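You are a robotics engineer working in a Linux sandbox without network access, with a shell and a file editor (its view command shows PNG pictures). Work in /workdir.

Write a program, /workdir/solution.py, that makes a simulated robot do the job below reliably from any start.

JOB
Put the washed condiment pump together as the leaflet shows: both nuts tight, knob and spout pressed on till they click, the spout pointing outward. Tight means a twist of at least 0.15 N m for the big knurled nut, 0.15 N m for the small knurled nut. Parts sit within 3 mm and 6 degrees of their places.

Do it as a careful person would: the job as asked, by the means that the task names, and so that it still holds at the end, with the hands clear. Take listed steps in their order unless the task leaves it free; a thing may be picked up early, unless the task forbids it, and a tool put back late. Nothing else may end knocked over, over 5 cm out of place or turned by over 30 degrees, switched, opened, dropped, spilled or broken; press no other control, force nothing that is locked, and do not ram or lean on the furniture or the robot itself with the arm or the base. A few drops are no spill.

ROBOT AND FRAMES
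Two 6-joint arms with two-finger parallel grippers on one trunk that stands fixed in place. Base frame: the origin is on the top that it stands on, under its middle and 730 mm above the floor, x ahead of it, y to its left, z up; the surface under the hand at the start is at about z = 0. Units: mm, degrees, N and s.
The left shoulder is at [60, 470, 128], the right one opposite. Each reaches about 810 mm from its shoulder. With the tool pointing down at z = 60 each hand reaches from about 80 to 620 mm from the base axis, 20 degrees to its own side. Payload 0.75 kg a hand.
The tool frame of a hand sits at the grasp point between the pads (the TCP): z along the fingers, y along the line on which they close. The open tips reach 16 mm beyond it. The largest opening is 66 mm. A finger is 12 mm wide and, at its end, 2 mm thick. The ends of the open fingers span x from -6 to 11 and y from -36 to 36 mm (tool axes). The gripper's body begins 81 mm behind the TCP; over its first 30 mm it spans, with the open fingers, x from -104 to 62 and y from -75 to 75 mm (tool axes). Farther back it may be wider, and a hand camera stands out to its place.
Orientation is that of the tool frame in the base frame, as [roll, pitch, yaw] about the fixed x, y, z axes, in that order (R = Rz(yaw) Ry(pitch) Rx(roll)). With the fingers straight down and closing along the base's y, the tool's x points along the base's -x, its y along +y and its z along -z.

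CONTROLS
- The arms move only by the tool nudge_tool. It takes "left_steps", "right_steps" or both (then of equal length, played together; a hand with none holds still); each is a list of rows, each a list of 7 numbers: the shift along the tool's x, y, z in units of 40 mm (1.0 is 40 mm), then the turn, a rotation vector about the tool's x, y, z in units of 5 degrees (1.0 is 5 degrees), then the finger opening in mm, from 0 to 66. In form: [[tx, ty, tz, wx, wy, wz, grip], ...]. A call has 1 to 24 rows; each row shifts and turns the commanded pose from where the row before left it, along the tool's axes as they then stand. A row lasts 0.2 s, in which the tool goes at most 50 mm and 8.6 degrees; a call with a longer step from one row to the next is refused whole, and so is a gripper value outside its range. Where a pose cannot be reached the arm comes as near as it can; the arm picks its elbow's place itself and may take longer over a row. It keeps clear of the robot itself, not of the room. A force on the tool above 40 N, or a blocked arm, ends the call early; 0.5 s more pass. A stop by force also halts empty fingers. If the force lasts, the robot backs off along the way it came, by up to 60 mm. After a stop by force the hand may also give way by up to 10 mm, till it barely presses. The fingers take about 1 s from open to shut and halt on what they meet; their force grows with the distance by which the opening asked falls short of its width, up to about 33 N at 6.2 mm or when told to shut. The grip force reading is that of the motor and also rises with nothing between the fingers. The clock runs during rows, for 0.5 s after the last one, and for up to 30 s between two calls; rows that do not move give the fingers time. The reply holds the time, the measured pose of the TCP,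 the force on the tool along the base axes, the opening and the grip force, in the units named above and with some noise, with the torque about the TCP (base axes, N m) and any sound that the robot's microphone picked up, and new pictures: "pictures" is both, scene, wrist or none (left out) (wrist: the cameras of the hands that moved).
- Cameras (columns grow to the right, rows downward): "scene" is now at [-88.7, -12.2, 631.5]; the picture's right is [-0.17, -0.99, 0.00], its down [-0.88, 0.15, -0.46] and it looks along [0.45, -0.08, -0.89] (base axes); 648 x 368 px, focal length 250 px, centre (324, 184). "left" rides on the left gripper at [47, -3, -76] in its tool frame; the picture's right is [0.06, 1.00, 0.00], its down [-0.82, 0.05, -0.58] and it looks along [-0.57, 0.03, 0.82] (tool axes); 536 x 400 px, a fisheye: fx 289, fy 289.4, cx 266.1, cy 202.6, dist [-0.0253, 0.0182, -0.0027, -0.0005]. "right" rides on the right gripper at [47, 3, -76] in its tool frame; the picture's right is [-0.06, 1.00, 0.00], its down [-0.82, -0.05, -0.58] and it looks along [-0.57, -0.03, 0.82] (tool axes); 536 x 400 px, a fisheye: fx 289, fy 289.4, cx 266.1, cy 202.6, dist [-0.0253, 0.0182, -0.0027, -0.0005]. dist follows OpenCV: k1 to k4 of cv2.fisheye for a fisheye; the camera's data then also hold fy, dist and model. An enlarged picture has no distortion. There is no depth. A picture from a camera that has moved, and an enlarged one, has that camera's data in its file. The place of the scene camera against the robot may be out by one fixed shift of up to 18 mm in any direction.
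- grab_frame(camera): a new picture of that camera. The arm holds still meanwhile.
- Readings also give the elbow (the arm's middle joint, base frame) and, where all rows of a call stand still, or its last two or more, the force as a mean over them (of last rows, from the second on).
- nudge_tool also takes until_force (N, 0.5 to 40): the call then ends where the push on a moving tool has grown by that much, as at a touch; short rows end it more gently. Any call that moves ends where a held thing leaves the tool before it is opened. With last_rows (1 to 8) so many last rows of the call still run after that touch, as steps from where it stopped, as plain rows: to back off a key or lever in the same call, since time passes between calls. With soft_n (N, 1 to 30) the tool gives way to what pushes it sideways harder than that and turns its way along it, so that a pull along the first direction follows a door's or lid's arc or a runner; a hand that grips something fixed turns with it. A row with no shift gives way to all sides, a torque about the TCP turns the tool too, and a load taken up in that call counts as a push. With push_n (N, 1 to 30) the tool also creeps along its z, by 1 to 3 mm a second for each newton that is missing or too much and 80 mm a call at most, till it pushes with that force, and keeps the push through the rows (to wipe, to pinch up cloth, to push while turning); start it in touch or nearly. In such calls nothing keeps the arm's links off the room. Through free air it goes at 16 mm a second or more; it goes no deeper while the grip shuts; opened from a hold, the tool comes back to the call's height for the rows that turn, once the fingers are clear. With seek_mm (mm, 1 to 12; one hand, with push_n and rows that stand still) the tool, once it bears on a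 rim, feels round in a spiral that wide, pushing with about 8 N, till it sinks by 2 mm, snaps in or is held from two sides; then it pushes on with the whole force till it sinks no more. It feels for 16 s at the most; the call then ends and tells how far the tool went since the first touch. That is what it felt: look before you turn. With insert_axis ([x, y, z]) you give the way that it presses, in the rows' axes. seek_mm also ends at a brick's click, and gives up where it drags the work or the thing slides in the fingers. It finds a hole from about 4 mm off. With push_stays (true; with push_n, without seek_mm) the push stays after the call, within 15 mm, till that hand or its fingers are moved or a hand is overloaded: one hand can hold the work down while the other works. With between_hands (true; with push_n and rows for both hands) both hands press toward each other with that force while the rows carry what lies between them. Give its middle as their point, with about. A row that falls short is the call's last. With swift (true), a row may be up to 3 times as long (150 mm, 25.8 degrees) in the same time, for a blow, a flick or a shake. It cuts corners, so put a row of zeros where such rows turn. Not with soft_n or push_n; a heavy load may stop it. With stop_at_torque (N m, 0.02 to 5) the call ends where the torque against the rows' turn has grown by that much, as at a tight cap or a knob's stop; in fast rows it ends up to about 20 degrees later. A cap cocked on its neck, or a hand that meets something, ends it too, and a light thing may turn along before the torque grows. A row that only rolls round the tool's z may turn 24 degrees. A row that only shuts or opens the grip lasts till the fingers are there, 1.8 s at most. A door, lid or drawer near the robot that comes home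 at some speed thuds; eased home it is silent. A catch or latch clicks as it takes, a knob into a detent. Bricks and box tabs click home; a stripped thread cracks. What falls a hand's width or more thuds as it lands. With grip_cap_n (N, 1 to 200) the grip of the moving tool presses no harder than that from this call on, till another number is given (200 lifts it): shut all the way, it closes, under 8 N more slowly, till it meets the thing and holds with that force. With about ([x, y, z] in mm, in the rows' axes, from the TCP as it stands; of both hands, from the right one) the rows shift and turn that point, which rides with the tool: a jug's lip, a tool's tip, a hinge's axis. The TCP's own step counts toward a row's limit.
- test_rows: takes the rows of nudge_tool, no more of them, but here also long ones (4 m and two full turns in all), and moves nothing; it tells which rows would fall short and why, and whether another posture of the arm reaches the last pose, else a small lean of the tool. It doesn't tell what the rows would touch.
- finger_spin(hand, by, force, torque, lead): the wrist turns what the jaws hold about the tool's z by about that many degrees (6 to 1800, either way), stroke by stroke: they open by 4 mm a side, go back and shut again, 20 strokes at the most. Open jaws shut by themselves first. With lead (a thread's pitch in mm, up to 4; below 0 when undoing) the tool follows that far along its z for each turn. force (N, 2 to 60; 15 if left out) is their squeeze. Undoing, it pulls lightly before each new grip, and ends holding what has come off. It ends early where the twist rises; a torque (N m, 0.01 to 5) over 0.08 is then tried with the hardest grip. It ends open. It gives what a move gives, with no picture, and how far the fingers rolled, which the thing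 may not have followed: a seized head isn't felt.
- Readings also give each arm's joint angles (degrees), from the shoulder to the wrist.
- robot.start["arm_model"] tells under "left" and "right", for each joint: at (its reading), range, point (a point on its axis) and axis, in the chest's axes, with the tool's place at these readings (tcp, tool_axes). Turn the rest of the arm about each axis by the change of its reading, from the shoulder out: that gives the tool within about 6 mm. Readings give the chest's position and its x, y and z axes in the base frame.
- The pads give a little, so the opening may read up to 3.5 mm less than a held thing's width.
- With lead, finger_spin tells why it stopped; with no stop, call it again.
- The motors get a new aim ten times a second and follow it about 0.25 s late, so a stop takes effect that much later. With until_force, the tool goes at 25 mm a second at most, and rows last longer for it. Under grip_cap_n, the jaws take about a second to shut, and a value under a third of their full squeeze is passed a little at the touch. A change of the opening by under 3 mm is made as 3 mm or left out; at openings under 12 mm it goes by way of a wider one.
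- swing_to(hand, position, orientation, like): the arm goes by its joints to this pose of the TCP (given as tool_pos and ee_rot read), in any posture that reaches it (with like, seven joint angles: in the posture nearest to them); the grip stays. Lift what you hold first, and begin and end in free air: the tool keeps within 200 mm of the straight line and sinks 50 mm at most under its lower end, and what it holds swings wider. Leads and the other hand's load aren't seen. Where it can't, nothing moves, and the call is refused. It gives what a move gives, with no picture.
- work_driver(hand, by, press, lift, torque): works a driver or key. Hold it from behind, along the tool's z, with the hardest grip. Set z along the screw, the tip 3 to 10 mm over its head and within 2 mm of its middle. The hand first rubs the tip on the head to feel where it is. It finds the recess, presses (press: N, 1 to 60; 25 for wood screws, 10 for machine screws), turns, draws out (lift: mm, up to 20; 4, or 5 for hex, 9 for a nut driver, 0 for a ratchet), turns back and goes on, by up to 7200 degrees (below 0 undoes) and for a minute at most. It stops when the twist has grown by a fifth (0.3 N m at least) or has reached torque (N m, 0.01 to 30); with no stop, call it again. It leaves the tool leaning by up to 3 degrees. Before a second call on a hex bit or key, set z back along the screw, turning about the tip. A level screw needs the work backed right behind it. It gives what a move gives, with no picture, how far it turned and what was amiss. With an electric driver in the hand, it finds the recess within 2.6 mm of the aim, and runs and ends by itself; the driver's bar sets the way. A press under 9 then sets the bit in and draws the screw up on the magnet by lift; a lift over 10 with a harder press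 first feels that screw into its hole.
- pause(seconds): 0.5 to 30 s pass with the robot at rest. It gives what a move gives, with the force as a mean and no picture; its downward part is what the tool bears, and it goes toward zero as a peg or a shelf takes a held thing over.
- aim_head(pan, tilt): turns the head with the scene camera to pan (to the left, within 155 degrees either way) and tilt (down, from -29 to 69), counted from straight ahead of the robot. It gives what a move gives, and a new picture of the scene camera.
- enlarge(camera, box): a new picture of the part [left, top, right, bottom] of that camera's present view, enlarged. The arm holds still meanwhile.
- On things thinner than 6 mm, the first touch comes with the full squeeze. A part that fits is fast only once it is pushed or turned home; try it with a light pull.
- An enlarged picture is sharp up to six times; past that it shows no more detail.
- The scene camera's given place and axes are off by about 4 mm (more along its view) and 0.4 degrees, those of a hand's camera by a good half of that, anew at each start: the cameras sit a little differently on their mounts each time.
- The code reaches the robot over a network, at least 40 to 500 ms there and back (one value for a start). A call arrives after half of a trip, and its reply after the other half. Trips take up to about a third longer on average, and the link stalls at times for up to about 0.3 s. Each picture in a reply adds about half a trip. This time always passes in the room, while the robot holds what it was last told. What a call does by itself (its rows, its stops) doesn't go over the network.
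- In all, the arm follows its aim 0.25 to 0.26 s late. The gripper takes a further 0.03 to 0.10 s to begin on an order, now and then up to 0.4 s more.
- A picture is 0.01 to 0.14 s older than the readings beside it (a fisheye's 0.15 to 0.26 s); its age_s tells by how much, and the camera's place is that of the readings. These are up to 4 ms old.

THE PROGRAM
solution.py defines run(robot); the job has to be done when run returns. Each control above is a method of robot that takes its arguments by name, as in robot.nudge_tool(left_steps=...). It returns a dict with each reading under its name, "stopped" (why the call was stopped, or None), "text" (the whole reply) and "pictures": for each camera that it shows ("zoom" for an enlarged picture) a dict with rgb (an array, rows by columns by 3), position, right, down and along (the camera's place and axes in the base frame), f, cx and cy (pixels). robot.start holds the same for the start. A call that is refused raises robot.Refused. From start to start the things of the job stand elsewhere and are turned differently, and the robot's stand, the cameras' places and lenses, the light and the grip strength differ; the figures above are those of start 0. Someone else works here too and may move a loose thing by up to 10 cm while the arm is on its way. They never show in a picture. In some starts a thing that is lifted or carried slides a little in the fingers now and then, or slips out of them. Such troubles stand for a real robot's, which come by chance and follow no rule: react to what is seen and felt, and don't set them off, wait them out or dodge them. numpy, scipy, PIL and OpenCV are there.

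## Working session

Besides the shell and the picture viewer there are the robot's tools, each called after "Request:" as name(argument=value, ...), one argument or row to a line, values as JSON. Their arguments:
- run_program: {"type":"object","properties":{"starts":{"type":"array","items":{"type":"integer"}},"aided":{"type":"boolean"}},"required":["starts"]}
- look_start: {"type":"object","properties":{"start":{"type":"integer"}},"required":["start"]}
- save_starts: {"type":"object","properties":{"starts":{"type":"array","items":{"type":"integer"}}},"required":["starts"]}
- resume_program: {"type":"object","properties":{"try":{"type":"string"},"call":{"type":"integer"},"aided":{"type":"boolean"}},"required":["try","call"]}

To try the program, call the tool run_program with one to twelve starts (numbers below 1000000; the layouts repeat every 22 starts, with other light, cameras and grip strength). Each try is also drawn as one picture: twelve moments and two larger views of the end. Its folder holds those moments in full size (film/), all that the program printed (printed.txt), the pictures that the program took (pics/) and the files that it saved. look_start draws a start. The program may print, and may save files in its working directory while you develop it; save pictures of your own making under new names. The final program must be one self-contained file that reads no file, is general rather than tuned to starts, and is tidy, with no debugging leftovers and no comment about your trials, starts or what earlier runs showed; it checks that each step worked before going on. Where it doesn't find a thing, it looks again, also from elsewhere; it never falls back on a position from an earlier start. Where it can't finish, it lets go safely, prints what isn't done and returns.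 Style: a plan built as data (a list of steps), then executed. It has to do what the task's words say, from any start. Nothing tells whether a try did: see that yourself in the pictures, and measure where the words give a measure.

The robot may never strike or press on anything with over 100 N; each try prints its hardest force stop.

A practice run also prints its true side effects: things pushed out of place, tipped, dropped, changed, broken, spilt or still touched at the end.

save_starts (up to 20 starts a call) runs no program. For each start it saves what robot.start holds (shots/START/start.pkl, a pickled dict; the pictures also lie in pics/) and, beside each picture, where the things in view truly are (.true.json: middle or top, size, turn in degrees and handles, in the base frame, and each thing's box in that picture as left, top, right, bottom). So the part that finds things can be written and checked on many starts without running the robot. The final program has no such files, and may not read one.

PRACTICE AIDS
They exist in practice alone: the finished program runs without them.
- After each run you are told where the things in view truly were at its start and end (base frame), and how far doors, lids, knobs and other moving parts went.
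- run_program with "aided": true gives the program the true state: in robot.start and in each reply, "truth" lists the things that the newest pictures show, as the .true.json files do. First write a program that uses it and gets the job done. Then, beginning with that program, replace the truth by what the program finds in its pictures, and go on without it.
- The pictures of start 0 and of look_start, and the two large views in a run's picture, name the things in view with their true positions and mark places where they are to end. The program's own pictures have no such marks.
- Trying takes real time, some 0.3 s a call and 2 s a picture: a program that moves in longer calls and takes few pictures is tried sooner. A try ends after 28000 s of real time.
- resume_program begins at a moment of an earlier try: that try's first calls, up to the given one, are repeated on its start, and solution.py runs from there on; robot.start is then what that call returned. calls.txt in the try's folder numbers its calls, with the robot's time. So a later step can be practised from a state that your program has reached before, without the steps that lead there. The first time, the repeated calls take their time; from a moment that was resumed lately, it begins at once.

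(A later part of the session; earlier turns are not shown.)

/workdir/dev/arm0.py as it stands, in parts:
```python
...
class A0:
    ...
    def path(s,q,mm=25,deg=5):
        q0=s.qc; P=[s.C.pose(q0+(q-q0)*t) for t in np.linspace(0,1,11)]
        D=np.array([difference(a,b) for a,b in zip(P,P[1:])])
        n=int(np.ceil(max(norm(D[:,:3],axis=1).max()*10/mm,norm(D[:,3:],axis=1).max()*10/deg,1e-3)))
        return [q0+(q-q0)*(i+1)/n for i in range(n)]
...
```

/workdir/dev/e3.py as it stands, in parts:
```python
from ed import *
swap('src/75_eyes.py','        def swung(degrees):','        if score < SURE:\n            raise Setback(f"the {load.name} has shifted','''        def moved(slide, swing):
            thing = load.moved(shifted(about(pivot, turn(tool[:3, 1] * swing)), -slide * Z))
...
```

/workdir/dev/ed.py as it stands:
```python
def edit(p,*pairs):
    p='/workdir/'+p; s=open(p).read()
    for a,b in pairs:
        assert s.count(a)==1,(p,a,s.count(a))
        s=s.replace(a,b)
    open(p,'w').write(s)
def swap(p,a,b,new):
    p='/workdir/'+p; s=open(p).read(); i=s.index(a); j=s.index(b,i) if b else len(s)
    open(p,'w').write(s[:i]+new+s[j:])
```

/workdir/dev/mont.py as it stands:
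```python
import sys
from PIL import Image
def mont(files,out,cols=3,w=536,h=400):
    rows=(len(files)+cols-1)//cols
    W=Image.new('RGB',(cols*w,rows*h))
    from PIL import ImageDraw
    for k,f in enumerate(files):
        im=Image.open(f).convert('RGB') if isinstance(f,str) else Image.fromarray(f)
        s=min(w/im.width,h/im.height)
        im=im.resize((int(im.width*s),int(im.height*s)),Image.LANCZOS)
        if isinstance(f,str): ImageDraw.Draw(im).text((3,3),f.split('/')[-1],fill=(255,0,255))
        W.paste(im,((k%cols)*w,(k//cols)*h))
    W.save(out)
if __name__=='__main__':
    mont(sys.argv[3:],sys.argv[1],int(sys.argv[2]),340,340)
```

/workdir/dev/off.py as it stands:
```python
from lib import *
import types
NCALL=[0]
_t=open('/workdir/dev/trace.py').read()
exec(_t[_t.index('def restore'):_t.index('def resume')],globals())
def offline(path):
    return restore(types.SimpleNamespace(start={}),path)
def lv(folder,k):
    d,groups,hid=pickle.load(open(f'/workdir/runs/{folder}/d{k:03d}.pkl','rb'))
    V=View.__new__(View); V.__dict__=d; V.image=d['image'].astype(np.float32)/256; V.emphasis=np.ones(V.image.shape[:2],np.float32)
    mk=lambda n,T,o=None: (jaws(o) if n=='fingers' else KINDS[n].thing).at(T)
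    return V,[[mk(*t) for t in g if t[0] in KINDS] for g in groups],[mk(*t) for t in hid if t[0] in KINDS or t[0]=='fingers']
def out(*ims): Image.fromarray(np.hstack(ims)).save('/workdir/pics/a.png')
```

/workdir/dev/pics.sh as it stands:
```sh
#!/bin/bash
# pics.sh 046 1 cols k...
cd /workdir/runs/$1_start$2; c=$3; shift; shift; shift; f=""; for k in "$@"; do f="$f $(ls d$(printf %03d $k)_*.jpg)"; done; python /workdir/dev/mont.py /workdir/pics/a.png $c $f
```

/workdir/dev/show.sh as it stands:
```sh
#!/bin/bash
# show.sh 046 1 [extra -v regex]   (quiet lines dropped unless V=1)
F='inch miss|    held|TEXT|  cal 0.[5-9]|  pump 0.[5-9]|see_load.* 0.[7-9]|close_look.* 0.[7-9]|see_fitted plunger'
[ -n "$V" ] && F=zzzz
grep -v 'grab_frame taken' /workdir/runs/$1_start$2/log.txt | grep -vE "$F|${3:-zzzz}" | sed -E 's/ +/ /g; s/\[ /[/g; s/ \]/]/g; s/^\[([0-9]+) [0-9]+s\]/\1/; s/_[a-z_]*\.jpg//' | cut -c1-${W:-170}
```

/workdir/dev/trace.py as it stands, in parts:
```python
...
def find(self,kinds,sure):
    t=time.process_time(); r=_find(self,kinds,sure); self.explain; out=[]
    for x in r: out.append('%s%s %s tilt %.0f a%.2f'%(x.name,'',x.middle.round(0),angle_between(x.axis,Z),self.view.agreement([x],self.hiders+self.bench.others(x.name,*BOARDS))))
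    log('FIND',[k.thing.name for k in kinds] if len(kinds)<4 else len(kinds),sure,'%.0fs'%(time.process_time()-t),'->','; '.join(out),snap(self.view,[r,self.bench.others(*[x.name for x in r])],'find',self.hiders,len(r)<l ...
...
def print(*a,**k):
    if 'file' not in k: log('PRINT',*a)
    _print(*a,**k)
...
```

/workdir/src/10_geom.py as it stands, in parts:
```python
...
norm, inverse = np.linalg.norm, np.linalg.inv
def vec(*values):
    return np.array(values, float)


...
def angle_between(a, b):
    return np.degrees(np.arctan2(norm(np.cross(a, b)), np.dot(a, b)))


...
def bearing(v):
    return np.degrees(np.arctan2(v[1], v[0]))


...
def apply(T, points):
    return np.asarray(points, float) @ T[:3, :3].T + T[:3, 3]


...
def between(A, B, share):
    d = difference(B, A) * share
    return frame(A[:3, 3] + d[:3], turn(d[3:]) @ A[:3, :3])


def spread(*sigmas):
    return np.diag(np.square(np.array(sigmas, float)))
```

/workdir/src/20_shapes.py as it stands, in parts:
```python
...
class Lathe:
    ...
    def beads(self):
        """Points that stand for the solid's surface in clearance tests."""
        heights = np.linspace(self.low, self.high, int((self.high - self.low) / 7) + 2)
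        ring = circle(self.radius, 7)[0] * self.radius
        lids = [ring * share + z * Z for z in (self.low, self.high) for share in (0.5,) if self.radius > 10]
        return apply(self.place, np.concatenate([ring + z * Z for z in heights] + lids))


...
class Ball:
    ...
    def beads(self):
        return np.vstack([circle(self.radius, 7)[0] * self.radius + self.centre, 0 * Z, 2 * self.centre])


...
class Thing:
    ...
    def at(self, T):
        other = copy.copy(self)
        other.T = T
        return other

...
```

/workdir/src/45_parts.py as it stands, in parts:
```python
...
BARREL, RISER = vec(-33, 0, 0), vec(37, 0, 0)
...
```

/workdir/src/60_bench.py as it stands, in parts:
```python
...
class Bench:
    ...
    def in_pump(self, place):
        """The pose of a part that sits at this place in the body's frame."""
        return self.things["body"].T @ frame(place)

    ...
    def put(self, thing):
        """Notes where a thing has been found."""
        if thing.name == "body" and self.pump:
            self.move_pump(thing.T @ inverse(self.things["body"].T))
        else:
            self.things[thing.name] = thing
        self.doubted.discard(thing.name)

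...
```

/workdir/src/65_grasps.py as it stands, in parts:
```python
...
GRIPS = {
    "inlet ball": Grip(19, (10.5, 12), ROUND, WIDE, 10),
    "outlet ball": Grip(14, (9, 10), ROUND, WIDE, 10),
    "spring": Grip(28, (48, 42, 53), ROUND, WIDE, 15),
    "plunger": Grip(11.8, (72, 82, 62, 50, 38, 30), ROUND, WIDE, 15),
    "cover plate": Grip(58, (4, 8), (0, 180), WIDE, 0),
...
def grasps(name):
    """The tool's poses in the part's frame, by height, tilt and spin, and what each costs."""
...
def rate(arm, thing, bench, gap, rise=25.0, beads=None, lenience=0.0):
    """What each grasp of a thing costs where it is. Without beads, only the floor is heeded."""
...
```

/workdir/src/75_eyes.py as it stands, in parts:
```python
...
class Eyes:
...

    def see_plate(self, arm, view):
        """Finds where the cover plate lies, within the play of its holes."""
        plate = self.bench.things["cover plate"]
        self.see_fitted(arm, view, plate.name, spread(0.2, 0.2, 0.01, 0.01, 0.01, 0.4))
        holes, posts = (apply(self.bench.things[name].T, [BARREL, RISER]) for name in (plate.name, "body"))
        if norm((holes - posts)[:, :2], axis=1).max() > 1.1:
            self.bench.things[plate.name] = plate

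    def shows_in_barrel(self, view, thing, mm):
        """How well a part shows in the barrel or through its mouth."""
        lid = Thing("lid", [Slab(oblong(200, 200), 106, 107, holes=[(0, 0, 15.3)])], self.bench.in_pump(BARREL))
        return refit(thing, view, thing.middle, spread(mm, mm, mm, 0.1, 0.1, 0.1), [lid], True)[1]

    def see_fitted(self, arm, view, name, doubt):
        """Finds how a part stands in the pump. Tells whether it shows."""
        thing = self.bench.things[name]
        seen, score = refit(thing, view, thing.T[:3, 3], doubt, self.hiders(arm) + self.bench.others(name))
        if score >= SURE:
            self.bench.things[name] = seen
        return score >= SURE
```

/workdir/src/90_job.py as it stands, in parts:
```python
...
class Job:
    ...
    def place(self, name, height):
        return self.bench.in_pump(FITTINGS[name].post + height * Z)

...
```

View /workdir/pics/a.png

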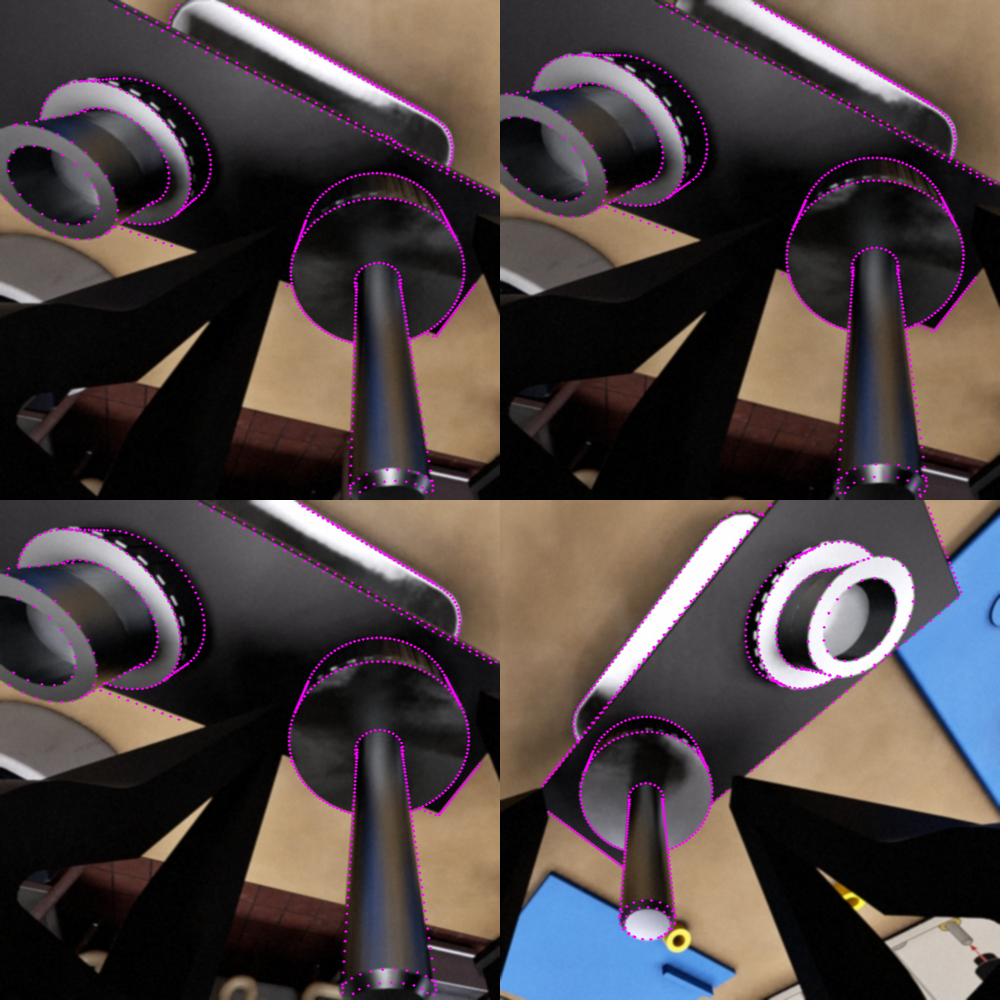

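```bash
cd /workdir; cat > /tmp/e5.py <<'EOF'
import sys; sys.path.insert(0,'/workdir/dev')
from ed import *
swap('src/75_eyes.py','    def see_plate(','    def shows_in_barrel','''    def see_plate(self, arm, view):
        """Finds where the cover plate lies, within the play of its holes."""
        self.see_fitted(arm, view, "cover plate", spread(0.2, 0.2, 0.01, 0.01, 0.01, 0.4))
        plate, middle = self.bench.things["cover plate"], self.bench.in_pump(85 * Z)
        play = norm(apply(plate.T, [BARREL, RISER]) - apply(middle, [BARREL, RISER]), axis=1).max()
        self.bench.put(plate.at(between(middle, plate.T, 1 / max(play, 1))))

''')
EOF
python /tmp/e5.py; for s in 2 12; do echo == $s; dev/show.sh 048 $s 'see_load|grip|close_look' | sed -n '/STEP 10/,/STEP 14/p' | tail -42; done; echo == 5;  dev/show.sh 048 5 'see_load|grip|close_look' | sed -n '/STEP 10/,/STEP 14/p' | tail -60
```

```text
== 2
571 MISFIT spout [0.5 0.24 -1.05 0.11 -0.86 4.17] body [365.03 -187.23] -77.5
572 go right [38. 8. 87. 1. 85. 108.] miss [-2.72 2.28 -0.03 -0.03 0.25 -0.04] lag [0.32 -0.4 0.34 -0.39 -0.13 2.22]
575 glide miss [1.3 0.98 -1.23 -0.36 0. 0.03] F [-1.9 -1.2 -3.1]
578 roll 4 False j6 109.7 [0.25 -0.39 0.26] [-2.2 -2.1 1.2]
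580 glide miss [0.6 0.63 0.99 -0.04 0.03 -0.01] F [0.2 -0.6 -1.]
581 go right [33. 5. 85. -0. 91. 106.] miss [0.77 0.25 1.07 0.31 -0.28 0.01] lag [0.3 -0.67 0.7 -0.32 -0.13 2.17]
582 see_fitted spout 0.76 [-0.04 -0.45 -1.15 -1.15 -0.17 4.19] d389
582 MISFIT spout [0.43 -0.14 -1.15 -0.09 -1.15 4.19] body [365.47 -186.83] -77.3
583 go right [38. 9. 87. 1. 85. 107.] miss [-0.46 1.43 -1.2 -0.21 0.09 -0.07] lag [0.19 -0.77 0.75 -0.27 -0.15 2.04]
586 glide miss [-2.11 0.31 0.28 -0.04 -0.01 0.02] F [2.3 2.5 -0.2]
589 roll 4 False j6 109.0 [-0.01 0.01 0.31] [3.6 2. -0.8]
591 glide miss [-1.22 -0.91 -0.84 -0.04 0.05 -0.02] F [-0.9 -0.7 0.7]
592 go right [32. 5. 85. -1. 92. 106.] miss [0.55 -2.06 1.9 0.09 -0.13 -0.07] lag [0.22 -0.48 0.38 -0.25 0.06 2.02]
593 see_fitted spout 0.73 [0.08 0.09 -0.09 -0.51 -0.1 3.98] d392
593 MISFIT spout [-0.07 0.1 -0.09 -0.02 -0.51 3.98] body [365.73 -186.82] -77.1
594 go right [37. 9. 87. 1. 86. 107.] miss [0.09 -1.04 0.66 -0.12 0.19 0.06] lag [0.27 -0.5 0.45 -0.26 -0.09 2.1]
597 glide miss [-0.82 0.16 -1.05 -0.02 0.08 0.25] F [1.3 0.5 0.4]
600 roll 4 False j6 108.7 [0.16 -0.21 0.35] [1.7 1.2 -1.3]
602 glide miss [0.69 0.44 0.46 0.1 -0.11 -0.03] F [0.7 0.4 -1.1]
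602 PRINT see that the spout points outward: the spout does not stay pointing outward
603 WITHDRAWN right None
604 go right [32. 6. 84. -0. 92. 106.] miss [3.91 -0.2 0.57 0.22 -0.09 0.06] lag [0.4 -0.79 0.7 -0.28 0.04 2.36]
605 see_fitted spout 0.72 [0.22 0.1 -1.07 0.05 -0.38 4.42] d395
605 MISFIT spout [-0.05 0.23 -1.07 0.39 0. 4.42] body [366.37 -186.72] -77.2
606 go right [37. 9. 87. 1. 85. 106.] miss [-0.86 0.05 0.75 0.01 0.1 0.09] lag [0.38 -0.76 0.71 -0.3 -0.04 2.37]
609 glide miss [-1.6 -1.63 -0.77 -0.28 0.12 0.1] F [0.2 -0.3 -0.6]
612 roll 4 False j6 108.3 [-0.06 -0.07 0.44] [-0.5 -1.5 1.]
614 glide miss [-0.8 0.15 0.58 0. -0.07 -0.05] F [1.8 0.7 1.1]
615 go right [32. 5. 85. -1. 91. 106.] miss [0.09 -1.6 0.26 0.01 -0.23 -0.14] lag [0.38 -0.43 0.36 -0.24 0.08 2.36]
616 see_fitted spout 0.69 [0.09 -0.01 0.01 -0.3 0.12 4.15] d398
616 MISFIT spout [0.03 0.08 0.01 -0.16 -0.24 4.15] body [365.67 -187.79] -77.1
617 go right [38. 9. 87. 1. 85. 107.] miss [-1.66 0.81 -2.36 -0.28 0.27 0.17] lag [0.27 -0.49 0.26 -0.22 0.09 2.32]
620 glide miss [0.57 1.54 -0.31 -0.02 0.23 -0.12] F [1.7 1. -0.1]
623 roll 4 False j6 108.6 [0.09 -0.04 0.37] [2.1 -0.5 -0.3]
625 glide miss [-0.3 0.12 2.26 0.05 -0.06 -0.05] F [4.3 4. 2.8]
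626 go right [32. 5. 85. -1. 91. 106.] miss [1.72 -0.18 1.04 0.26 -0.31 -0.23] lag [0.3 -0.62 0.63 -0.23 -0.1 2.2]
627 see_fitted spout 0.38 [-0.02 0.24 -0.72 -0.29 -0.05 -0.14] d401
627 PRINT see that the spout points outward: the spout does not show
628 WITHDRAWN right None
629 WITHDRAWN right None
630 go right [-3. -14. 93. 2. 101. -7.] miss [7.58 -1.37 -2.85 0.84 -0.03 -0.16] lag [0.63 -1.02 0.91 -0.57 0.15 2.4]
630 PRINT Gave up: 5 tries have failed. Not done: see that the spout points outward; put the first collar on the rod; put the second collar on the rod; put the knob on th
== 12
383 PLAN spout direct right cost 8.7 open 45 tilt -60.0 [72. 42. 73. 24. 30. 130.] [61. 29. 86. -59. 88. 117.] [243. 149. 13.] [424. -186. 118.]
385 go right [71. 33. 82. 24. 32. 129.] miss [-1.76 0.22 -1.8 -0.3 -0.11 0.35] lag [0.07 -0.27 -0.04 -0.21 -0.01 0.14]
388 glide miss [0.77 -0.25 2.81 -0.15 -0.07 -0.04] F [-2.8 -8.5 -0.7]
391 glide miss [-0.33 1.23 -0.7 0.02 -0.01 -0.02] F [1.2 3. -0.6]
393 glide miss [0.67 -0.45 -9.2 -0.68 0.09 -0.37] F [3.3 10.8 -2.5]
396 go right [58. 25. 86. -59. 88. 112.] miss [-3.23 -2.16 -0.85 0.61 0.86 -0.09] lag [0.06 -0.37 -0.04 -0.3 -0.04 -0.21]
398 OFFSET [10.2 -15.76 18.19] lean 2.0
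399 glide miss [-1.9 0.98 0.54 0.64 0.55 0.05] F [1.8 2.2 -0.5]
400 OFFSET [-3.12 2.09 9.56] lean 6.9
401 glide miss [-0.52 0.52 -0.08 0.09 0.03 -0.01] F [-0.8 -0.5 -0.4]
404 OFFSET [-0.35 1. -0.05] lean 1.3
404 see_touching spout 0.63 [0.31 -0.3 -0.05 -0. -0.01 0.] d313
405 glide miss [-0.71 0.85 0.48 0.02 0.14 0.11] F [-0.3 -0.2 -0.6]
406 OFFSET [-2.08 1.88 9.45] lean 7.4
407 glide miss [-0.14 -0.09 -0.95 -0.1 0.32 -0.] F [0.6 0.1 -1.9]
409 OFFSET [0.45 -0.48 -6.95] lean 0.4
410 glide miss [-0. -0.48 -0.84 0.09 -0.08 -0.24] F [1.4 3. -0.5]
413 see_fitted spout 0.65 [0.21 0.14 -0.14 -0.24 -1.34 1.13] d333
413 MISFIT spout [0.25 0.01 -0.14 -0.92 -1. 1.14] body [393.68 -205.18] 32.3
413 STEP 11 point the spout outward robot 822 s cpu 192 MB 437
415 go right [37. 32. 45. -1. 101. 4.] miss [-0.01 -3.93 -0.1 -0.13 0.29 -0.73] lag [0.08 -0.02 -0.23 -0.75 -0.04 0.03]
416 see_fitted spout 0.64 [0.29 0.18 0.66 0.17 -0.13 0.08] d335
416 MISFIT spout [0.34 -0. 0.66 0.07 -0.2 0.08] body [392.79 -204.71] 32.4
416 STEP 12 press the spout on robot 830 s cpu 193 MB 437
417 go right [38. 22. 69. -1. 90. 7.] miss [0.57 -1.64 -2.46 -0.04 0.16 -0.05] lag [0.17 -0.02 -0.42 -0.77 0.09 0.1]
420 glide miss [0.27 -0.59 -0.13 0.04 0.01 -0.22] F [-2.1 -0.9 -1.]
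422 bear 6 [0.26 0.24 -1.42 -0.06 0.37 -0.22] [4.8 2.5 7.5]
423 bear 9 [0.24 0.23 -1.43 -0.21 0.21 -0.22] [3.4 2.5 10.4]
424 bear 12 [0.25 0.23 -1.55 -0.02 -0.05 -0.22] [4.1 3.1 14.2]
425 bear 15 [0.14 0.14 -1.55 0.08 -0.13 -0.18] [-0.7 -0.2 12.8]
426 bear 18 [0.07 0.07 -1.62 0.1 -0.17 -0.18] [4.5 3. 18.5]
427 bear 21 [0.06 0.05 -1.64 0.07 -0.1 -0.24] [-1. -1. 18.9]
428 bear 24 [0.26 0.03 -2.54 -0.02 0.15 -0.21] [-2.6 -3.2 18.1]
429 bear 3 [0.05 -0.08 -2.14 -0.12 0.21 -0.2] [2. 1.4 1.3]
430 glide miss [0.09 0.26 -0.36 0.16 0.07 -0.19] F [-1.1 -0.9 -0.2]
432 see_fitted spout 0.76 [0.06 -0.02 1.53 0.17 -1.18 -0.08] d338
432 MISFIT spout [0.04 -0.04 1.53 -0.49 -1.09 -0.08] body [392.89 -205.15] 32.4
432 STEP 13 see that the spout points outward robot 849 s cpu 194 MB 437
433 go right [37. 32. 45. -1. 101. 4.] miss [0.21 -0.94 -0.27 -0.05 0.14 -0.35] lag [0.25 -0.05 -0.46 -0.78 0.07 -0.05]
434 see_fitted spout 0.70 [0.23 0.17 0.44 0.24 -0.34 0.02] d340
434 MISFIT spout [0.29 0.02 -1.06 0.02 -0.42 0.02] body [393.19 -204.72] 32.4
434 STEP 14 put the first collar on the rod robot 851 s cpu 194 MB 437
== 5
401 glide miss [11.93 6.46 15.8 3.02 -0.72 2.63] F [1.9 2.5 -4.2]
402 OFFSET [12.28 6.27 25.27] lean 11.3
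403 glide miss [11.61 6.57 19.84 3.49 -1.56 2.58] F [1.1 -0.4 -2.1]
407 OFFSET [3. 6.65 8.65] lean 2.6
407 see_touching spout 0.13 [0.23 -5.54 -0.91 3.02 -1.71 0.1] d279
408 glide miss [6.4 5.37 17.4 2.91 -1.37 1.96] F [1.6 2.8 -1.6]
409 OFFSET [6.76 4.9 26.43] lean 11.0
410 glide miss [4.15 4.7 14.8 2.55 -1.39 1.74] F [1.2 0.3 -1.2]
414 OFFSET [-1.75 4.48 1.93] lean 1.3
414 see_touching spout 0.17 [-2.71 2.62 -0.22 0.29 -0.34 0.01] d284
415 glide miss [0.84 3.18 9.19 1.55 -0.8 1.06] F [4.5 0.8 -3.1]
416 OFFSET [0.81 2.49 18.51] lean 9.1
417 glide miss [0.19 1.67 2.72 0.63 -0.1 1.01] F [2. 1.4 -4.1]
421 OFFSET [0.53 9.22 2.53] lean 35.6
421 see_touching spout 0.15 [-2.53 1.24 0.02 -0.15 0.01 -0.02] d317
422 glide miss [-9.18 11.55 8.03 3.73 -0.36 2.91] F [1.2 1. -1.3]
423 OFFSET [-10.77 4.31 17.76] lean 26.8
424 glide miss [2.48 0.44 1.06 -0.22 0.02 0.07] F [2.2 0.5 -2.5]
428 OFFSET [0.33 2.97 -3.03] lean 2.8
428 see_touching spout 0.00 [0.55 5.85 -0.36 -2.18 0.67 0.03] d350
429 glide miss [0.19 0.9 4.71 0.51 -0.46 0.31] F [0.1 0.7 0.4]
430 OFFSET [-0.01 -0.84 13.24] lean 6.2
431 glide miss [1.59 0.48 -1.22 -0.32 0.25 0.03] F [2.4 0.5 -2.9]
434 OFFSET [-0.18 1.97 -3.71] lean 1.3
435 glide miss [-0.2 2.34 1.43 0.38 -0.19 0.22] F [1.1 2.1 -1.]
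438 see_fitted spout 0.59 [-0.11 0.16 -0.09 0.68 0.1 2.88] d384
438 MISFIT spout [0.16 -0.11 -0.09 -0.6 -0.33 2.88] body [354.67 -187.99] 159.2
438 STEP 11 point the spout outward robot 760 s cpu 154 MB 437
440 go right [54. 3. 88. 7. 87. -111.] miss [-18.9 12.96 -1.93 4. 1.7 5.1] lag [1.5 -0.31 0.39 3.53 -2.43 -0.78]
441 pump 0.47 236 [0.16 0.06 -0.03 0.12 -0.08 0.05] d385
441 see_fitted spout 0.80 [-0.28 -0.05 0.61 -0.12 0.17 9.31] d386
441 MISFIT spout [0.25 0.15 0.61 0.16 -0.14 9.31] body [354.97 -187.72] 159.2
442 go right [49. 6. 91. 5. 81. -125.] miss [-14.96 14.31 -2.14 3.58 1.31 4.28] lag [1.1 0.04 -0.01 3.13 -2.03 -0.38]
445 glide miss [-18.49 20.76 14.06 4.93 0.71 3.32] F [-4.5 0.4 18.4]
450 roll 9 False j6 -116.2 [-0.05 0.19 0.12] [-5.2 0.3 13.2]
452 glide miss [-1.16 0.06 -10.16 0.19 1.59 0.66] F [-0.9 -1.4 -1.9]
453 go right [53. 5. 87. 5. 90. -108.] miss [-1.34 -0.74 -5.88 0.13 1.02 0.73] lag [-0.25 1.01 -0.81 0.77 -0.13 1.94]
454 pump 0.08 305 [1.07 1.73 0.03 -0.07 0.05 -1.38] d388
454 see_fitted spout 0.32 [-0.05 -0.04 0.04 0.02 -0.05 0.02] d390
454 PRINT point the spout outward: the spout does not show
455 WITHDRAWN right None
456 go right [52. 7. 83. 4. 91. -105.] miss [0.22 -0.49 -4.41 -0.08 0.76 0.38] lag [-0.11 0.88 -0.99 0.55 -0.05 2.24]
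457 see_fitted spout 0.38 [-0. -0.03 -0.27 0.04 0.01 -0.09] d392
457 PRINT point the spout outward: the spout does not show
458 WITHDRAWN right None
459 go right [52. 7. 83. 4. 91. -105.] miss [0.6 0.08 -1.97 0.17 0.33 0.29] lag [-0.01 0.82 -1.07 0.41 0.06 2.46]
460 see_fitted spout 0.39 [-0. -0.02 -0.3 0.02 0.01 0.85] d394
460 PRINT point the spout outward: the spout does not show
461 WITHDRAWN right None
462 go right [52. 7. 82. 4. 91. -104.] miss [0.03 0.49 -0.6 0.08 0.09 0.12] lag [-0. 0.79 -1.08 0.36 0.1 2.52]
463 see_fitted spout 0.39 [0.01 -0. -0.32 0.01 0.02 0.81] d396
463 PRINT point the spout outward: the spout does not show
464 WITHDRAWN right None
465 go right [52. 7. 83. 4. 91. -104.] miss [-0.35 -0.32 -1.79 -0.05 0.17 0.03] lag [0.01 0.79 -1.21 0.32 0.14 2.55]
466 see_fitted spout 0.38 [0.03 0. -0.36 -0.01 0.04 1.02] d398
466 PRINT point the spout outward: the spout does not show
467 WITHDRAWN right None
468 WITHDRAWN right None
470 go right [-4. -13. 92. 3. 101. -5.] miss [15.31 -2.14 -0.35 1.06 -0.13 -0.13] lag [0.41 0.39 -0.81 -0.08 0.25 2.82]
470 PRINT Gave up: 5 tries have failed. Not done: point the spout outward; press the spout on; see that the spout points outward; put the first collar on the rod; put the
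```

```bash
cd /workdir; V=1 dev/show.sh 048 5 'see_load|close_look|  cal|pump|held|inch|TEXT' | sed -n '/STEP 10/,/STEP 14/p' | head -34; echo; dev/show.sh 048 2 'see_load|grip|close_look|glide' | sed -n '/STEP 11/,/STEP 13/p' | head -30;  echo; dev/show.sh 048 3 'see_load|grip|glide' | sed -n '/STEP 10/,$p' | head -60
```

```text
382 STEP 10 put the spout on the riser robot 621 s cpu 118 MB 437
382 PLAN spout direct right cost 11.5 open 45 tilt -60.0 [74. 48. 57. -29. 82. -74.] [27. -6. 138. 91. 41. -121.] [287. -2. 19.] [322. -174. 118.]
384 go right [78. 45. 55. -30. 88. -72.] miss [-9.61 -2.85 -1.27 0.91 -1.1 -0.] lag [-0.18 1.04 -1.86 0.19 0.99 2.21]
387 glide miss [-6.31 -3.74 -5.27 0.16 -0.53 -0.16] F [-1.2 -4.2 -0.4]
390 glide miss [-3.79 -4.49 -5.55 -0.21 -0.25 -0.42] F [-1.5 -6.7 0.4]
394 grip 0 28.2 32.9
395 glide miss [-1.77 -5.16 -9.15 -1.22 0.28 -0.2] F [3.4 10.5 -0.7]
398 go right [32. -7. 131. 91. 38. -118.] miss [9.92 8.15 16.56 2.8 -0.47 3.11] lag [-0.37 1.1 -3.26 1.3 2.05 0.26]
400 OFFSET [12.85 28.17 36.87] lean 1.7
401 glide miss [11.93 6.46 15.8 3.02 -0.72 2.63] F [1.9 2.5 -4.2]
402 OFFSET [12.28 6.27 25.27] lean 11.3
403 glide miss [11.61 6.57 19.84 3.49 -1.56 2.58] F [1.1 -0.4 -2.1]
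407 OFFSET [3. 6.65 8.65] lean 2.6
407 see_touching spout 0.13 [0.23 -5.54 -0.91 3.02 -1.71 0.1] d279
408 glide miss [6.4 5.37 17.4 2.91 -1.37 1.96] F [1.6 2.8 -1.6]
409 OFFSET [6.76 4.9 26.43] lean 11.0
410 glide miss [4.15 4.7 14.8 2.55 -1.39 1.74] F [1.2 0.3 -1.2]
414 OFFSET [-1.75 4.48 1.93] lean 1.3
414 see_touching spout 0.17 [-2.71 2.62 -0.22 0.29 -0.34 0.01] d284
415 glide miss [0.84 3.18 9.19 1.55 -0.8 1.06] F [4.5 0.8 -3.1]
416 OFFSET [0.81 2.49 18.51] lean 9.1
417 glide miss [0.19 1.67 2.72 0.63 -0.1 1.01] F [2. 1.4 -4.1]
421 OFFSET [0.53 9.22 2.53] lean 35.6
421 see_touching spout 0.15 [-2.53 1.24 0.02 -0.15 0.01 -0.02] d317
422 glide miss [-9.18 11.55 8.03 3.73 -0.36 2.91] F [1.2 1. -1.3]
423 OFFSET [-10.77 4.31 17.76] lean 26.8
424 glide miss [2.48 0.44 1.06 -0.22 0.02 0.07] F [2.2 0.5 -2.5]
428 OFFSET [0.33 2.97 -3.03] lean 2.8
428 see_touching spout 0.00 [0.55 5.85 -0.36 -2.18 0.67 0.03] d350
429 glide miss [0.19 0.9 4.71 0.51 -0.46 0.31] F [0.1 0.7 0.4]
430 OFFSET [-0.01 -0.84 13.24] lean 6.2
431 glide miss [1.59 0.48 -1.22 -0.32 0.25 0.03] F [2.4 0.5 -2.9]
434 OFFSET [-0.18 1.97 -3.71] lean 1.3
435 glide miss [-0.2 2.34 1.43 0.38 -0.19 0.22] F [1.1 2.1 -1.]

450 STEP 11 point the spout outward robot 802 s cpu 205 MB 436
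452 go right [34. 6. 84. 1. 93. 105.] miss [-5.59 9.85 -2.78 0.28 2.65 2.96] lag [0.67 0.32 -0.65 1.17 1.6 0.42]
453 see_fitted spout 0.52 [-0.17 -0.1 -0.06 -0.18 0.31 -0.06] d351
453 MISFIT spout [0.06 -0.19 -0.06 -0.34 -0.11 -0.06] body [364.39 -186.48] -77.9
453 STEP 12 press the spout on robot 809 s cpu 205 MB 436
454 go right [38. 9. 87. 3. 86. 92.] miss [-6.82 6.24 -3.08 0.2 2.2 1.99] lag [0.44 -0.02 -0.44 0.77 1.2 0.82]
461 bear 6 [-2.89 2.06 -0.34 -0.24 0.55 0.55] [2. 0.8 1.9]
462 bear 9 [-2.77 2.16 -0.62 0.07 0.32 0.47] [-1.2 -0.6 5.6]
463 bear 12 [-2.78 2.15 -0.71 0.13 0.25 0.47] [4.3 3.5 12.6]
464 bear 15 [-2.78 2.05 -0.71 0.12 0.25 0.47] [2.4 2.6 13.1]
465 bear 18 [-2.8 2.05 -0.82 0.13 0.31 0.55] [-0.8 0.7 14.7]
466 bear 21 [-2.7 1.95 -0.92 0.12 0.31 0.55] [0.5 1.2 17.7]
467 bear 24 [-2.8 1.83 -1.03 0.13 0.32 0.59] [3.4 3.7 22.7]
468 bear 27 [-2.81 2.15 -1.93 0.07 0.37 0.61] [2.9 2.6 25.1]
469 bear 3 [-3.71 1.42 -1.54 -0.12 0.65 0.45] [-1.6 -0.8 -0.7]
472 see_fitted spout 0.84 [0.01 -0.16 0.12 -2.06 -0.66 4.31] d354
472 MISFIT spout [0.16 -0.02 0.12 0.21 -2.13 4.32] body [364.23 -186.76] -78.0
472 STEP 13 see that the spout points outward robot 831 s cpu 207 MB 436

352 STEP 10 put the spout on the riser robot 597 s cpu 108 MB 418
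352 PLAN spout relay left cost 27.6 open 45 tilt -140.0 [-30. 29. 98. -48. 58. -71.] [-74. 47. 71. -61. 47. 102.] [362. 127. 19.] [115. -148. 14.]
354 go right [-3. -15. 95. -0. 99. -1.] miss [10.13 -1.47 -0.59 0.96 -1.12 0.17] lag [-0.09 -1. 0.09 -0.16 -0.25 2.28]
355 go left [-49. 4. 73. 0. 103. -49.] miss [1.39 -1.28 -2.3 0.77 0.62 -0.04] lag [-0.01 -0.9 -0.18 -0.01 -0.22 -0.03]
357 go left [-51. 16. 65. -1. 99. 26.] miss [-0.2 -0.64 -3.26 0.24 0.15 -0.05] lag [0.03 -0.97 -0.32 -0.03 -0.12 -0.01]
359 go left [-66. 31. 46. 14. 104. 84.] miss [-0.45 -0.33 -1.27 0.24 0.35 0.31] lag [0.02 -1.15 -0.11 0.06 -0.32 0.07]
362 go left [-33. -13. 106. -20. 85. -95.] miss [-0.6 1.01 2.44 -0.34 -0.79 0.23] lag [0.02 -0.83 -0.22 -0. -0.16 0.11]
364 go left [-25. 24. 97. -45. 64. -76.] miss [-2.48 1.35 -1.93 0.63 0.11 -0.15] lag [0.08 -0.76 -0.4 -0.23 -0.11 0.23]
376 go left [-74. 44. 70. -57. 47. 94.] miss [-0.63 -0.35 0.63 0.15 0.13 0.05] lag [0.04 -1.25 -0.25 -0.33 -0.09 0.15]
382 PLAN spout direct right cost 10.6 open 45 tilt -60.0 [97. -0. 142. -55. 28. -80.] [70. 11. 115. -65. 74. 125.] [120. -179. 9.] [354. -207. 118.]
384 go left [2. -17. 95. -1. 101. -1.] miss [-3.23 -1.57 3.96 -0.12 -0.83 -0.17] lag [0.05 -0.97 -0.43 -0.16 0.02 0.07]
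386 go right [104. -15. 144. -43. 39. -89.] miss [-1.08 -10.32 4.21 1.69 0.28 0.45] lag [-0.43 -0.6 -0.31 0.21 -0.06 1.88]
388 FIND ['spout'] 0.3 1s -> spout [120. -180. 12.] tilt 90 a0.44 d244
401 go right [66. 8. 112. -62. 73. 117.] miss [0.31 3.62 -2.92 0.58 1.28 0.2] lag [-0.55 1.13 -2.05 1.56 1.14 0.33]
403 OFFSET [17.99 -3.66 16.54] lean 1.1
405 OFFSET [-1.17 1.13 6.04] lean 7.1
410 OFFSET [-0.58 2.11 0.17] lean 0.8
410 see_touching spout 0.53 [-0.65 0.28 0.15 0.04 0.14 -0.] d268
412 OFFSET [-1.21 1.19 7.68] lean 7.8
415 OFFSET [3.07 -0.51 -0.08] lean 5.2
415 see_touching spout 0.60 [0.45 -0.2 -0.05 -0.07 -0.2 0.] d287
417 OFFSET [-2.14 1.79 9.26] lean 3.3
421 OFFSET [4.23 1.6 0.04] lean 17.6
421 see_touching spout 0.63 [0.03 0.06 0.07 0.03 -0.05 0.02] d320
423 OFFSET [-4.61 3.12 9.06] lean 8.6
427 OFFSET [4.57 0.68 0.2] lean 15.3
427 see_touching spout 0.70 [-0.79 0.48 0.11 -0.14 -0.5 0.02] d353
429 OFFSET [-5.7 3.39 7.51] lean 6.1
433 OFFSET [4.9 0.38 0.44] lean 14.4
433 see_touching spout 0.66 [-1.69 0.8 0.31 -0.42 -0.68 -0.02] d386
435 OFFSET [-4.84 2.89 9.95] lean 9.5
439 OFFSET [5.2 0.25 0.29] lean 18.0
439 see_touching spout 0.70 [-1.69 0.72 0.18 -0.26 -0.43 -0.02] d419
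441 OFFSET [-3.76 2.41 8.3] lean 10.8
445 OFFSET [3.97 -0.34 -0.02] lean 19.7
445 see_touching spout 0.62 [0.08 -0.04 -0.02 -0.03 0.04 -0.02] d452
447 OFFSET [-5. 2.9 9.35] lean 9.8
451 OFFSET [0.62 1.48 -0.43] lean 1.1
451 see_touching spout 0.48 [-0.09 0.16 0.18 -0.16 0.53 -0.01] d471
453 OFFSET [-2.39 -0.09 8.28] lean 7.5
456 OFFSET [4.06 -0.2 0.2] lean 15.3
456 see_touching spout 0.70 [-0.85 0.39 0.13 -0.25 -0.43 -0.02] d490
456 PRINT put the spout on the riser: the spout does not go in
458 WITHDRAWN right spout
459 WITHDRAWN left None
460 go right [60. 4. 106. -45. 69. 100.] miss [-0.27 2.12 -1.35 -0.22 0.73 0.35] lag [-0.54 0.65 -1.73 0.82 1.56 0.57]
462 OFFSET [14.76 -4.47 18.39] lean 16.0
464 OFFSET [-1.24 0.71 9.69] lean 8.4
467 OFFSET [4.87 -0.44 0.26] lean 16.8
467 see_touching spout 0.68 [-1.38 0.66 0.13 -0.21 -0.43 -0.01] d511
469 OFFSET [-5.87 1.4 9.88] lean 7.1
472 OFFSET [5.11 0.31 0.35] lean 16.8
472 see_touching spout 0.62 [-1.65 0.67 0.23 -0.31 -0.42 -0.03] d544
474 OFFSET [-3.97 2.88 8.82] lean 10.7
478 OFFSET [5.28 -0.15 0.21] lean 18.2
478 see_touching spout 0.66 [-1.06 0.4 0.14 -0.25 -0.23 -0.05] d577
480 OFFSET [-6.26 2.77 9.58] lean 9.8
483 OFFSET [5.01 -0.07 0.41] lean 14.4
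483 see_touching spout 0.65 [-2.11 0.88 0.28 -0.32 -0.43 -0.03] d610
485 OFFSET [-4.08 1.74 8.58] lean 7.4
```

```bash
cd /workdir; V=1 dev/show.sh 048 3 'grip|  cal|held|TEXT' | sed -n '/^401/,/^421/p' | grep -vE 'see_load.* 0.[0-4]' | awk '!/see_load/ || $1!=p {print} /see_load/{p=$1}' | head -60; ls runs/048_start3/ | grep pump | sed -n '/d2[4-9]/p' | tr '\n' ' '
```

```text
401 go right [66. 8. 112. -62. 73. 117.] miss [0.31 3.62 -2.92 0.58 1.28 0.2] lag [-0.55 1.13 -2.05 1.56 1.14 0.33]
403 pump 0.80 379 [-0.33 -0.07 -0.22 -0.11 0.45 0.05] d248
403 OFFSET [17.99 -3.66 16.54] lean 1.1
404 glide miss [0.2 0.69 -2.59 0.43 0.36 -0.16] F [-0.6 -1.6 -0.7]
405 pump 0.74 515 [1.02 0.35 0.06 -0.16 0.05 0.03] d250
405 OFFSET [-1.17 1.13 6.04] lean 7.1
406 glide miss [-0.29 -0.15 -1.92 0.07 0.39 -0.15] F [0.1 -2.2 -1.7]
407 inch miss [-0.32 0.74 -1.16] [0.27 0.16 0.02] F [-0.5 -2.5 -1.7]
408 inch miss [-0.19 0.35 -0.57] [0.1 -0.04 -0.14] F [-0.6 -2.1 -0.6]
410 pump 0.81 508 [0.35 0.19 -0.25 -0.1 0.36 -0.13] d252
410 see_load spout 0.52 [0.04 -0.01 -0.06 -0.26 -0.1 0.] d253
410 OFFSET [-0.58 2.11 0.17] lean 0.8
410 see_touching spout 0.53 [-0.65 0.28 0.15 0.04 0.14 -0.] d268
411 glide miss [0.03 0.72 -1.39 -0.01 0.13 0.03] F [0.8 1.8 -0.4]
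412 pump 0.80 501 [0.64 0.16 -0.19 -0.2 0.21 0.02] d269
412 OFFSET [-1.21 1.19 7.68] lean 7.8
413 glide miss [-0.13 0.3 -0.76 0.08 0.15 0.33] F [0.8 -1.7 -2.6]
415 pump 0.78 505 [0.35 0.45 -0.14 -0.07 0.27 0.02] d271
415 see_load spout 0.53 [0.01 -0.12 -0.16 -0.29 -0.13 -0.01] d272
415 OFFSET [3.07 -0.51 -0.08] lean 5.2
415 see_touching spout 0.60 [0.45 -0.2 -0.05 -0.07 -0.2 0.] d287
416 glide miss [-0.44 0.68 0.9 0.34 0.18 -0.05] F [0.3 -1.1 -1.4]
417 pump 0.75 521 [0.21 0.17 -0.05 -0.15 0.25 -0.37] d288
417 see_load spout 0.68 [0.61 -0.61 3.36 -1.65 -2.56 -0.12] d296
417 OFFSET [-2.14 1.79 9.26] lean 3.3
418 glide miss [-0.27 -0.86 0.83 -0.08 0.02 -0.07] F [-0.3 -1.4 -0.4]
419 inch miss [0.12 -0.11 -1.43] [-0.19 0.07 0.09] F [0.4 -0.1 -1.3]
421 pump 0.75 514 [0.36 0.22 -0.03 -0.17 0.23 0.11] d304
d248_pump.jpg d250_pump.jpg d252_pump.jpg d269_pump.jpg d271_pump.jpg d288_pump.jpg 
```

```bash
cd /workdir; dev/pics.sh 048 3 4 249 251 253 270 272 296 304 320
```

```text
(no output)
```

View /workdir/pics/a.png

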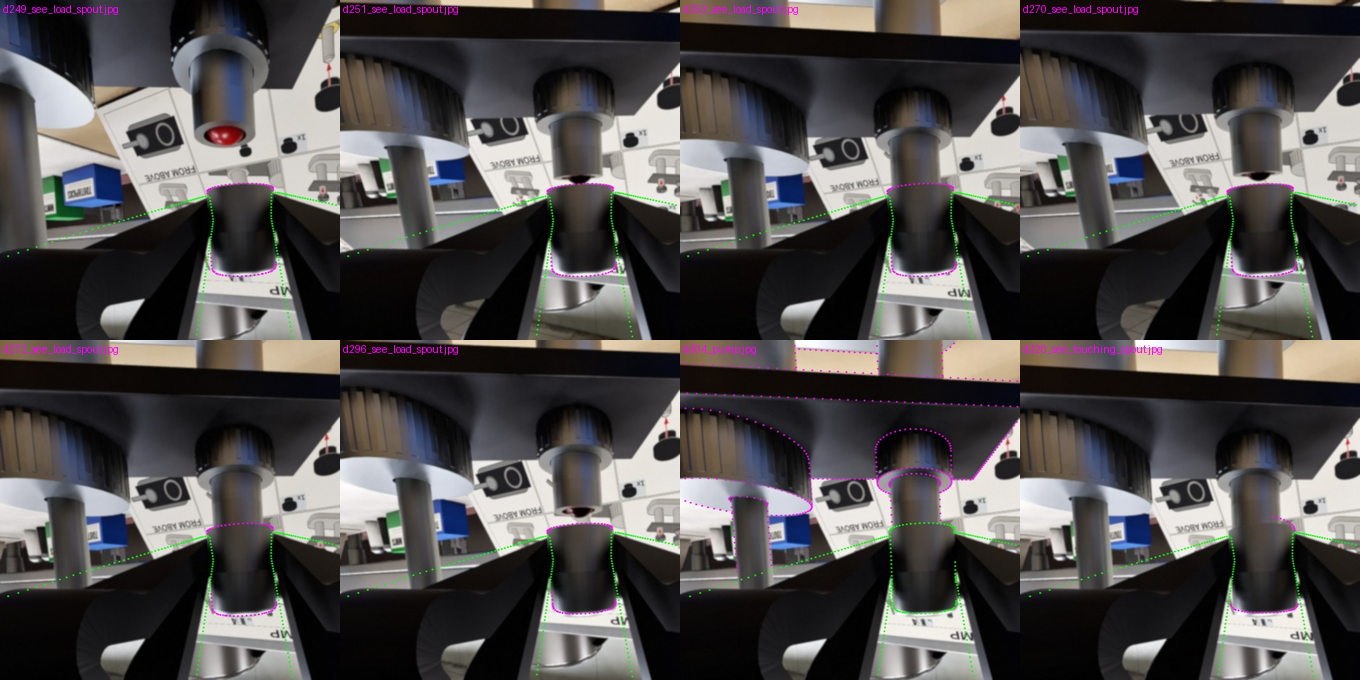

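```bash
cd /workdir/dev; cat > t45.py <<'EOF'
from off import *
g=GRIPS['spout']; poses,costs=grasps('spout')
for i,h in enumerate(g.heights):
    print('h',h)
    for sp in (82,90,98,262,270,278):
        k=g.spins.index(sp); print('  ',sp,[(t,round(costs[i,g.tilts.index(t),k],1)) for t in (-90,-80,-70,-60,-50,-40,-30,30,40,50,60,70,80,90) if np.isfinite(costs[i,g.tilts.index(t),k])].__repr__().replace('np.float64',''))
for t in (-60,0,15,60):
    T=poses[0,g.tilts.index(t) if t!=15 else g.tilts.index(20),0]; eye=apply(T,vec(47,3,-76)); print(t,eye,angle_between(eye,Z))
for st in ('048_start3/state_10.pkl','048_start12/state_10.pkl','048_start5/state_10.pkl','048_start2/state_10.pkl'):
    J=offline(st); B=J.bench; th=B.things['spout']; main=J.arm; seat=J.place('spout',118)
    at=rate(main,th.at(seat),B,4,30,B.beads('spout')); here=rate(main,th,B,4,beads=B.beads('spout'))
    print(st,th.middle.round(0),'tilt %.0f'%angle_between(th.axis,Z),'axis %.0f'%bearing(th.axis),'body %.0f'%bearing(seat[:3,0]))
    for nm,c in (('seat',at),('here',here),('both',at+here-np.nan_to_num(costs,posinf=0))): print('  ',nm,{t:round(float(c[:,j].min()),1) for j,t in enumerate(g.tilts) if np.isfinite(c[:,j].min())})
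EOF
python t45.py
```

```text
h 20
   82 []
   90 []
   98 []
   262 []
   270 []
   278 []
h 14
   82 [(80, (9.5)), (90, (10.1))]
   90 [(-90, (10.9)), (90, (10.7))]
   98 [(-90, (10.3)), (-80, (10.7))]
   262 [(-90, (10.3)), (-80, (10.7))]
   270 [(-90, (10.9)), (90, (10.7))]
   278 [(80, (9.5)), (90, (10.1))]
h 26
   82 []
   90 []
   98 []
   262 []
   270 []
   278 []
h 9
   82 [(-90, (10.1)), (-80, (10.7)), (-70, (12.3)), (60, (6.6)), (70, (7.3)), (80, (8.9)), (90, (9.9))]
   90 [(-90, (10.0)), (-80, (10.2)), (-70, (11.1)), (-60, (12.9)), (70, (8.2)), (80, (9.2)), (90, (10.0))]
   98 [(-90, (9.9)), (-80, (10.0)), (-70, (10.3)), (-60, (11.2)), (70, (9.5)), (80, (9.7)), (90, (10.1))]
   262 [(-90, (9.9)), (-80, (10.0)), (-70, (10.3)), (-60, (11.2)), (70, (9.5)), (80, (9.7)), (90, (10.1))]
   270 [(-90, (10.0)), (-80, (10.2)), (-70, (11.1)), (-60, (12.9)), (70, (8.2)), (80, (9.2)), (90, (10.0))]
   278 [(-90, (10.1)), (-80, (10.7)), (-70, (12.3)), (60, (6.6)), (70, (7.3)), (80, (8.9)), (90, (9.9))]
-60 [ 52.41   3.   102.22] 27.183350217022994
0 [-45.    3.  106.5] 22.951352596556518
15 [-71.87   3.    85.89] 39.94559454827364
60 [-97.41   3.    24.28] 76.01106921425057
048_start3/state_10.pkl [362. 127.  19.] tilt 179 axis 134 body 59
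   seat {-90: 11.3, -80: 11.2, -70: 9.6, -60: 9.5, -50: 8.5, -40: 5.9, -30: 3.4, -20: 2.0, -10: 1.0, 0: 0.4, 10: 0.0, 20: 0.1, 30: 0.8, 40: 3.4, 50: 3.6, 60: 4.8, 70: 6.5, 80: 9.0, 90: 11.4, 100: 11.4, 110: 12.6}
   here {-150: 12.8, -140: 10.2, -130: 10.6, -120: 15.1, 140: 10.1, 150: 13.5}
   both {}
048_start12/state_10.pkl [267.  59.  23.] tilt 87 axis -81 body 32
   seat {-90: 11.2, -80: 11.0, -70: 9.9, -60: 9.7, -50: 8.6, -40: 7.2, -30: 3.6, -20: 2.0, -10: 1.3, 0: 0.4, 10: 0.0, 20: 0.0, 30: 0.7, 40: 3.4, 50: 3.8, 60: 5.0, 70: 6.8, 80: 9.4, 90: 10.9, 100: 11.4}
   here {-90: 13.2, -80: 11.6, -70: 11.3, -60: 12.4, 50: 14.5, 60: 8.0, 70: 8.6, 80: 11.0, 90: 13.9, 100: 18.9}
   both {-90: 14.5, -80: 12.7, -70: 12.1, -60: 13.1, 50: 15.0, 60: 8.6, 70: 9.5, 80: 12.0, 90: 15.2, 100: 20.5}
048_start5/state_10.pkl [287.  -2.  19.] tilt 91 axis 153 body 159
   seat {-100: 11.2, -90: 9.1, -80: 9.0, -70: 8.8, -60: 8.6, -50: 7.3, -40: 5.1, -30: 3.4, -20: 2.0, -10: 1.0, 0: 0.4, 10: 0.1, 20: 0.1, 30: 0.5, 40: 1.3, 50: 2.5, 60: 4.0, 70: 5.8, 80: 7.9, 90: 9.2, 100: 9.5, 110: 9.9}
   here {-140: 13.0, -130: 11.2, -120: 10.5, -110: 10.2, -100: 10.0, -90: 10.0, -80: 10.3, -70: 11.3, -60: 12.7, -50: 14.7, 50: 10.0, 60: 8.2, 70: 8.4, 80: 9.2, 90: 10.0, 100: 10.0, 110: 10.2, 120: 10.6, 130: 11.3, 140: 12.1}
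   both {-90: 14.6, -80: 13.9, -70: 14.0, -60: 14.5, -50: 15.6, 50: 11.0, 60: 10.0, 70: 11.1, 80: 13.5, 90: 15.4, 100: 16.4}
048_start2/state_10.pkl [214.  -9.  14.] tilt 106 axis 153 body -79
   seat {-90: 10.8, -80: 9.2, -70: 9.0, -60: 8.7, -50: 7.4, -40: 5.0, -30: 3.3, -20: 2.0, -10: 1.0, 0: 0.4, 10: 0.1, 20: 0.1, 30: 0.6, 40: 1.4, 50: 2.6, 60: 4.1, 70: 6.0, 80: 8.2, 90: 9.7, 100: 10.2, 110: 10.6}
   here {-150: 10.4, -140: 9.7, -130: 10.2, -120: 10.0, -110: 9.9, -100: 9.9, -90: 10.0, -80: 10.1, -70: 10.7, -60: 11.9, -50: 12.8, 60: 7.4, 70: 7.7, 80: 9.1, 90: 10.0, 100: 9.9, 110: 9.9, 120: 10.0, 130: 10.2, 140: 9.7, 150: 9.5}
   both {}
```

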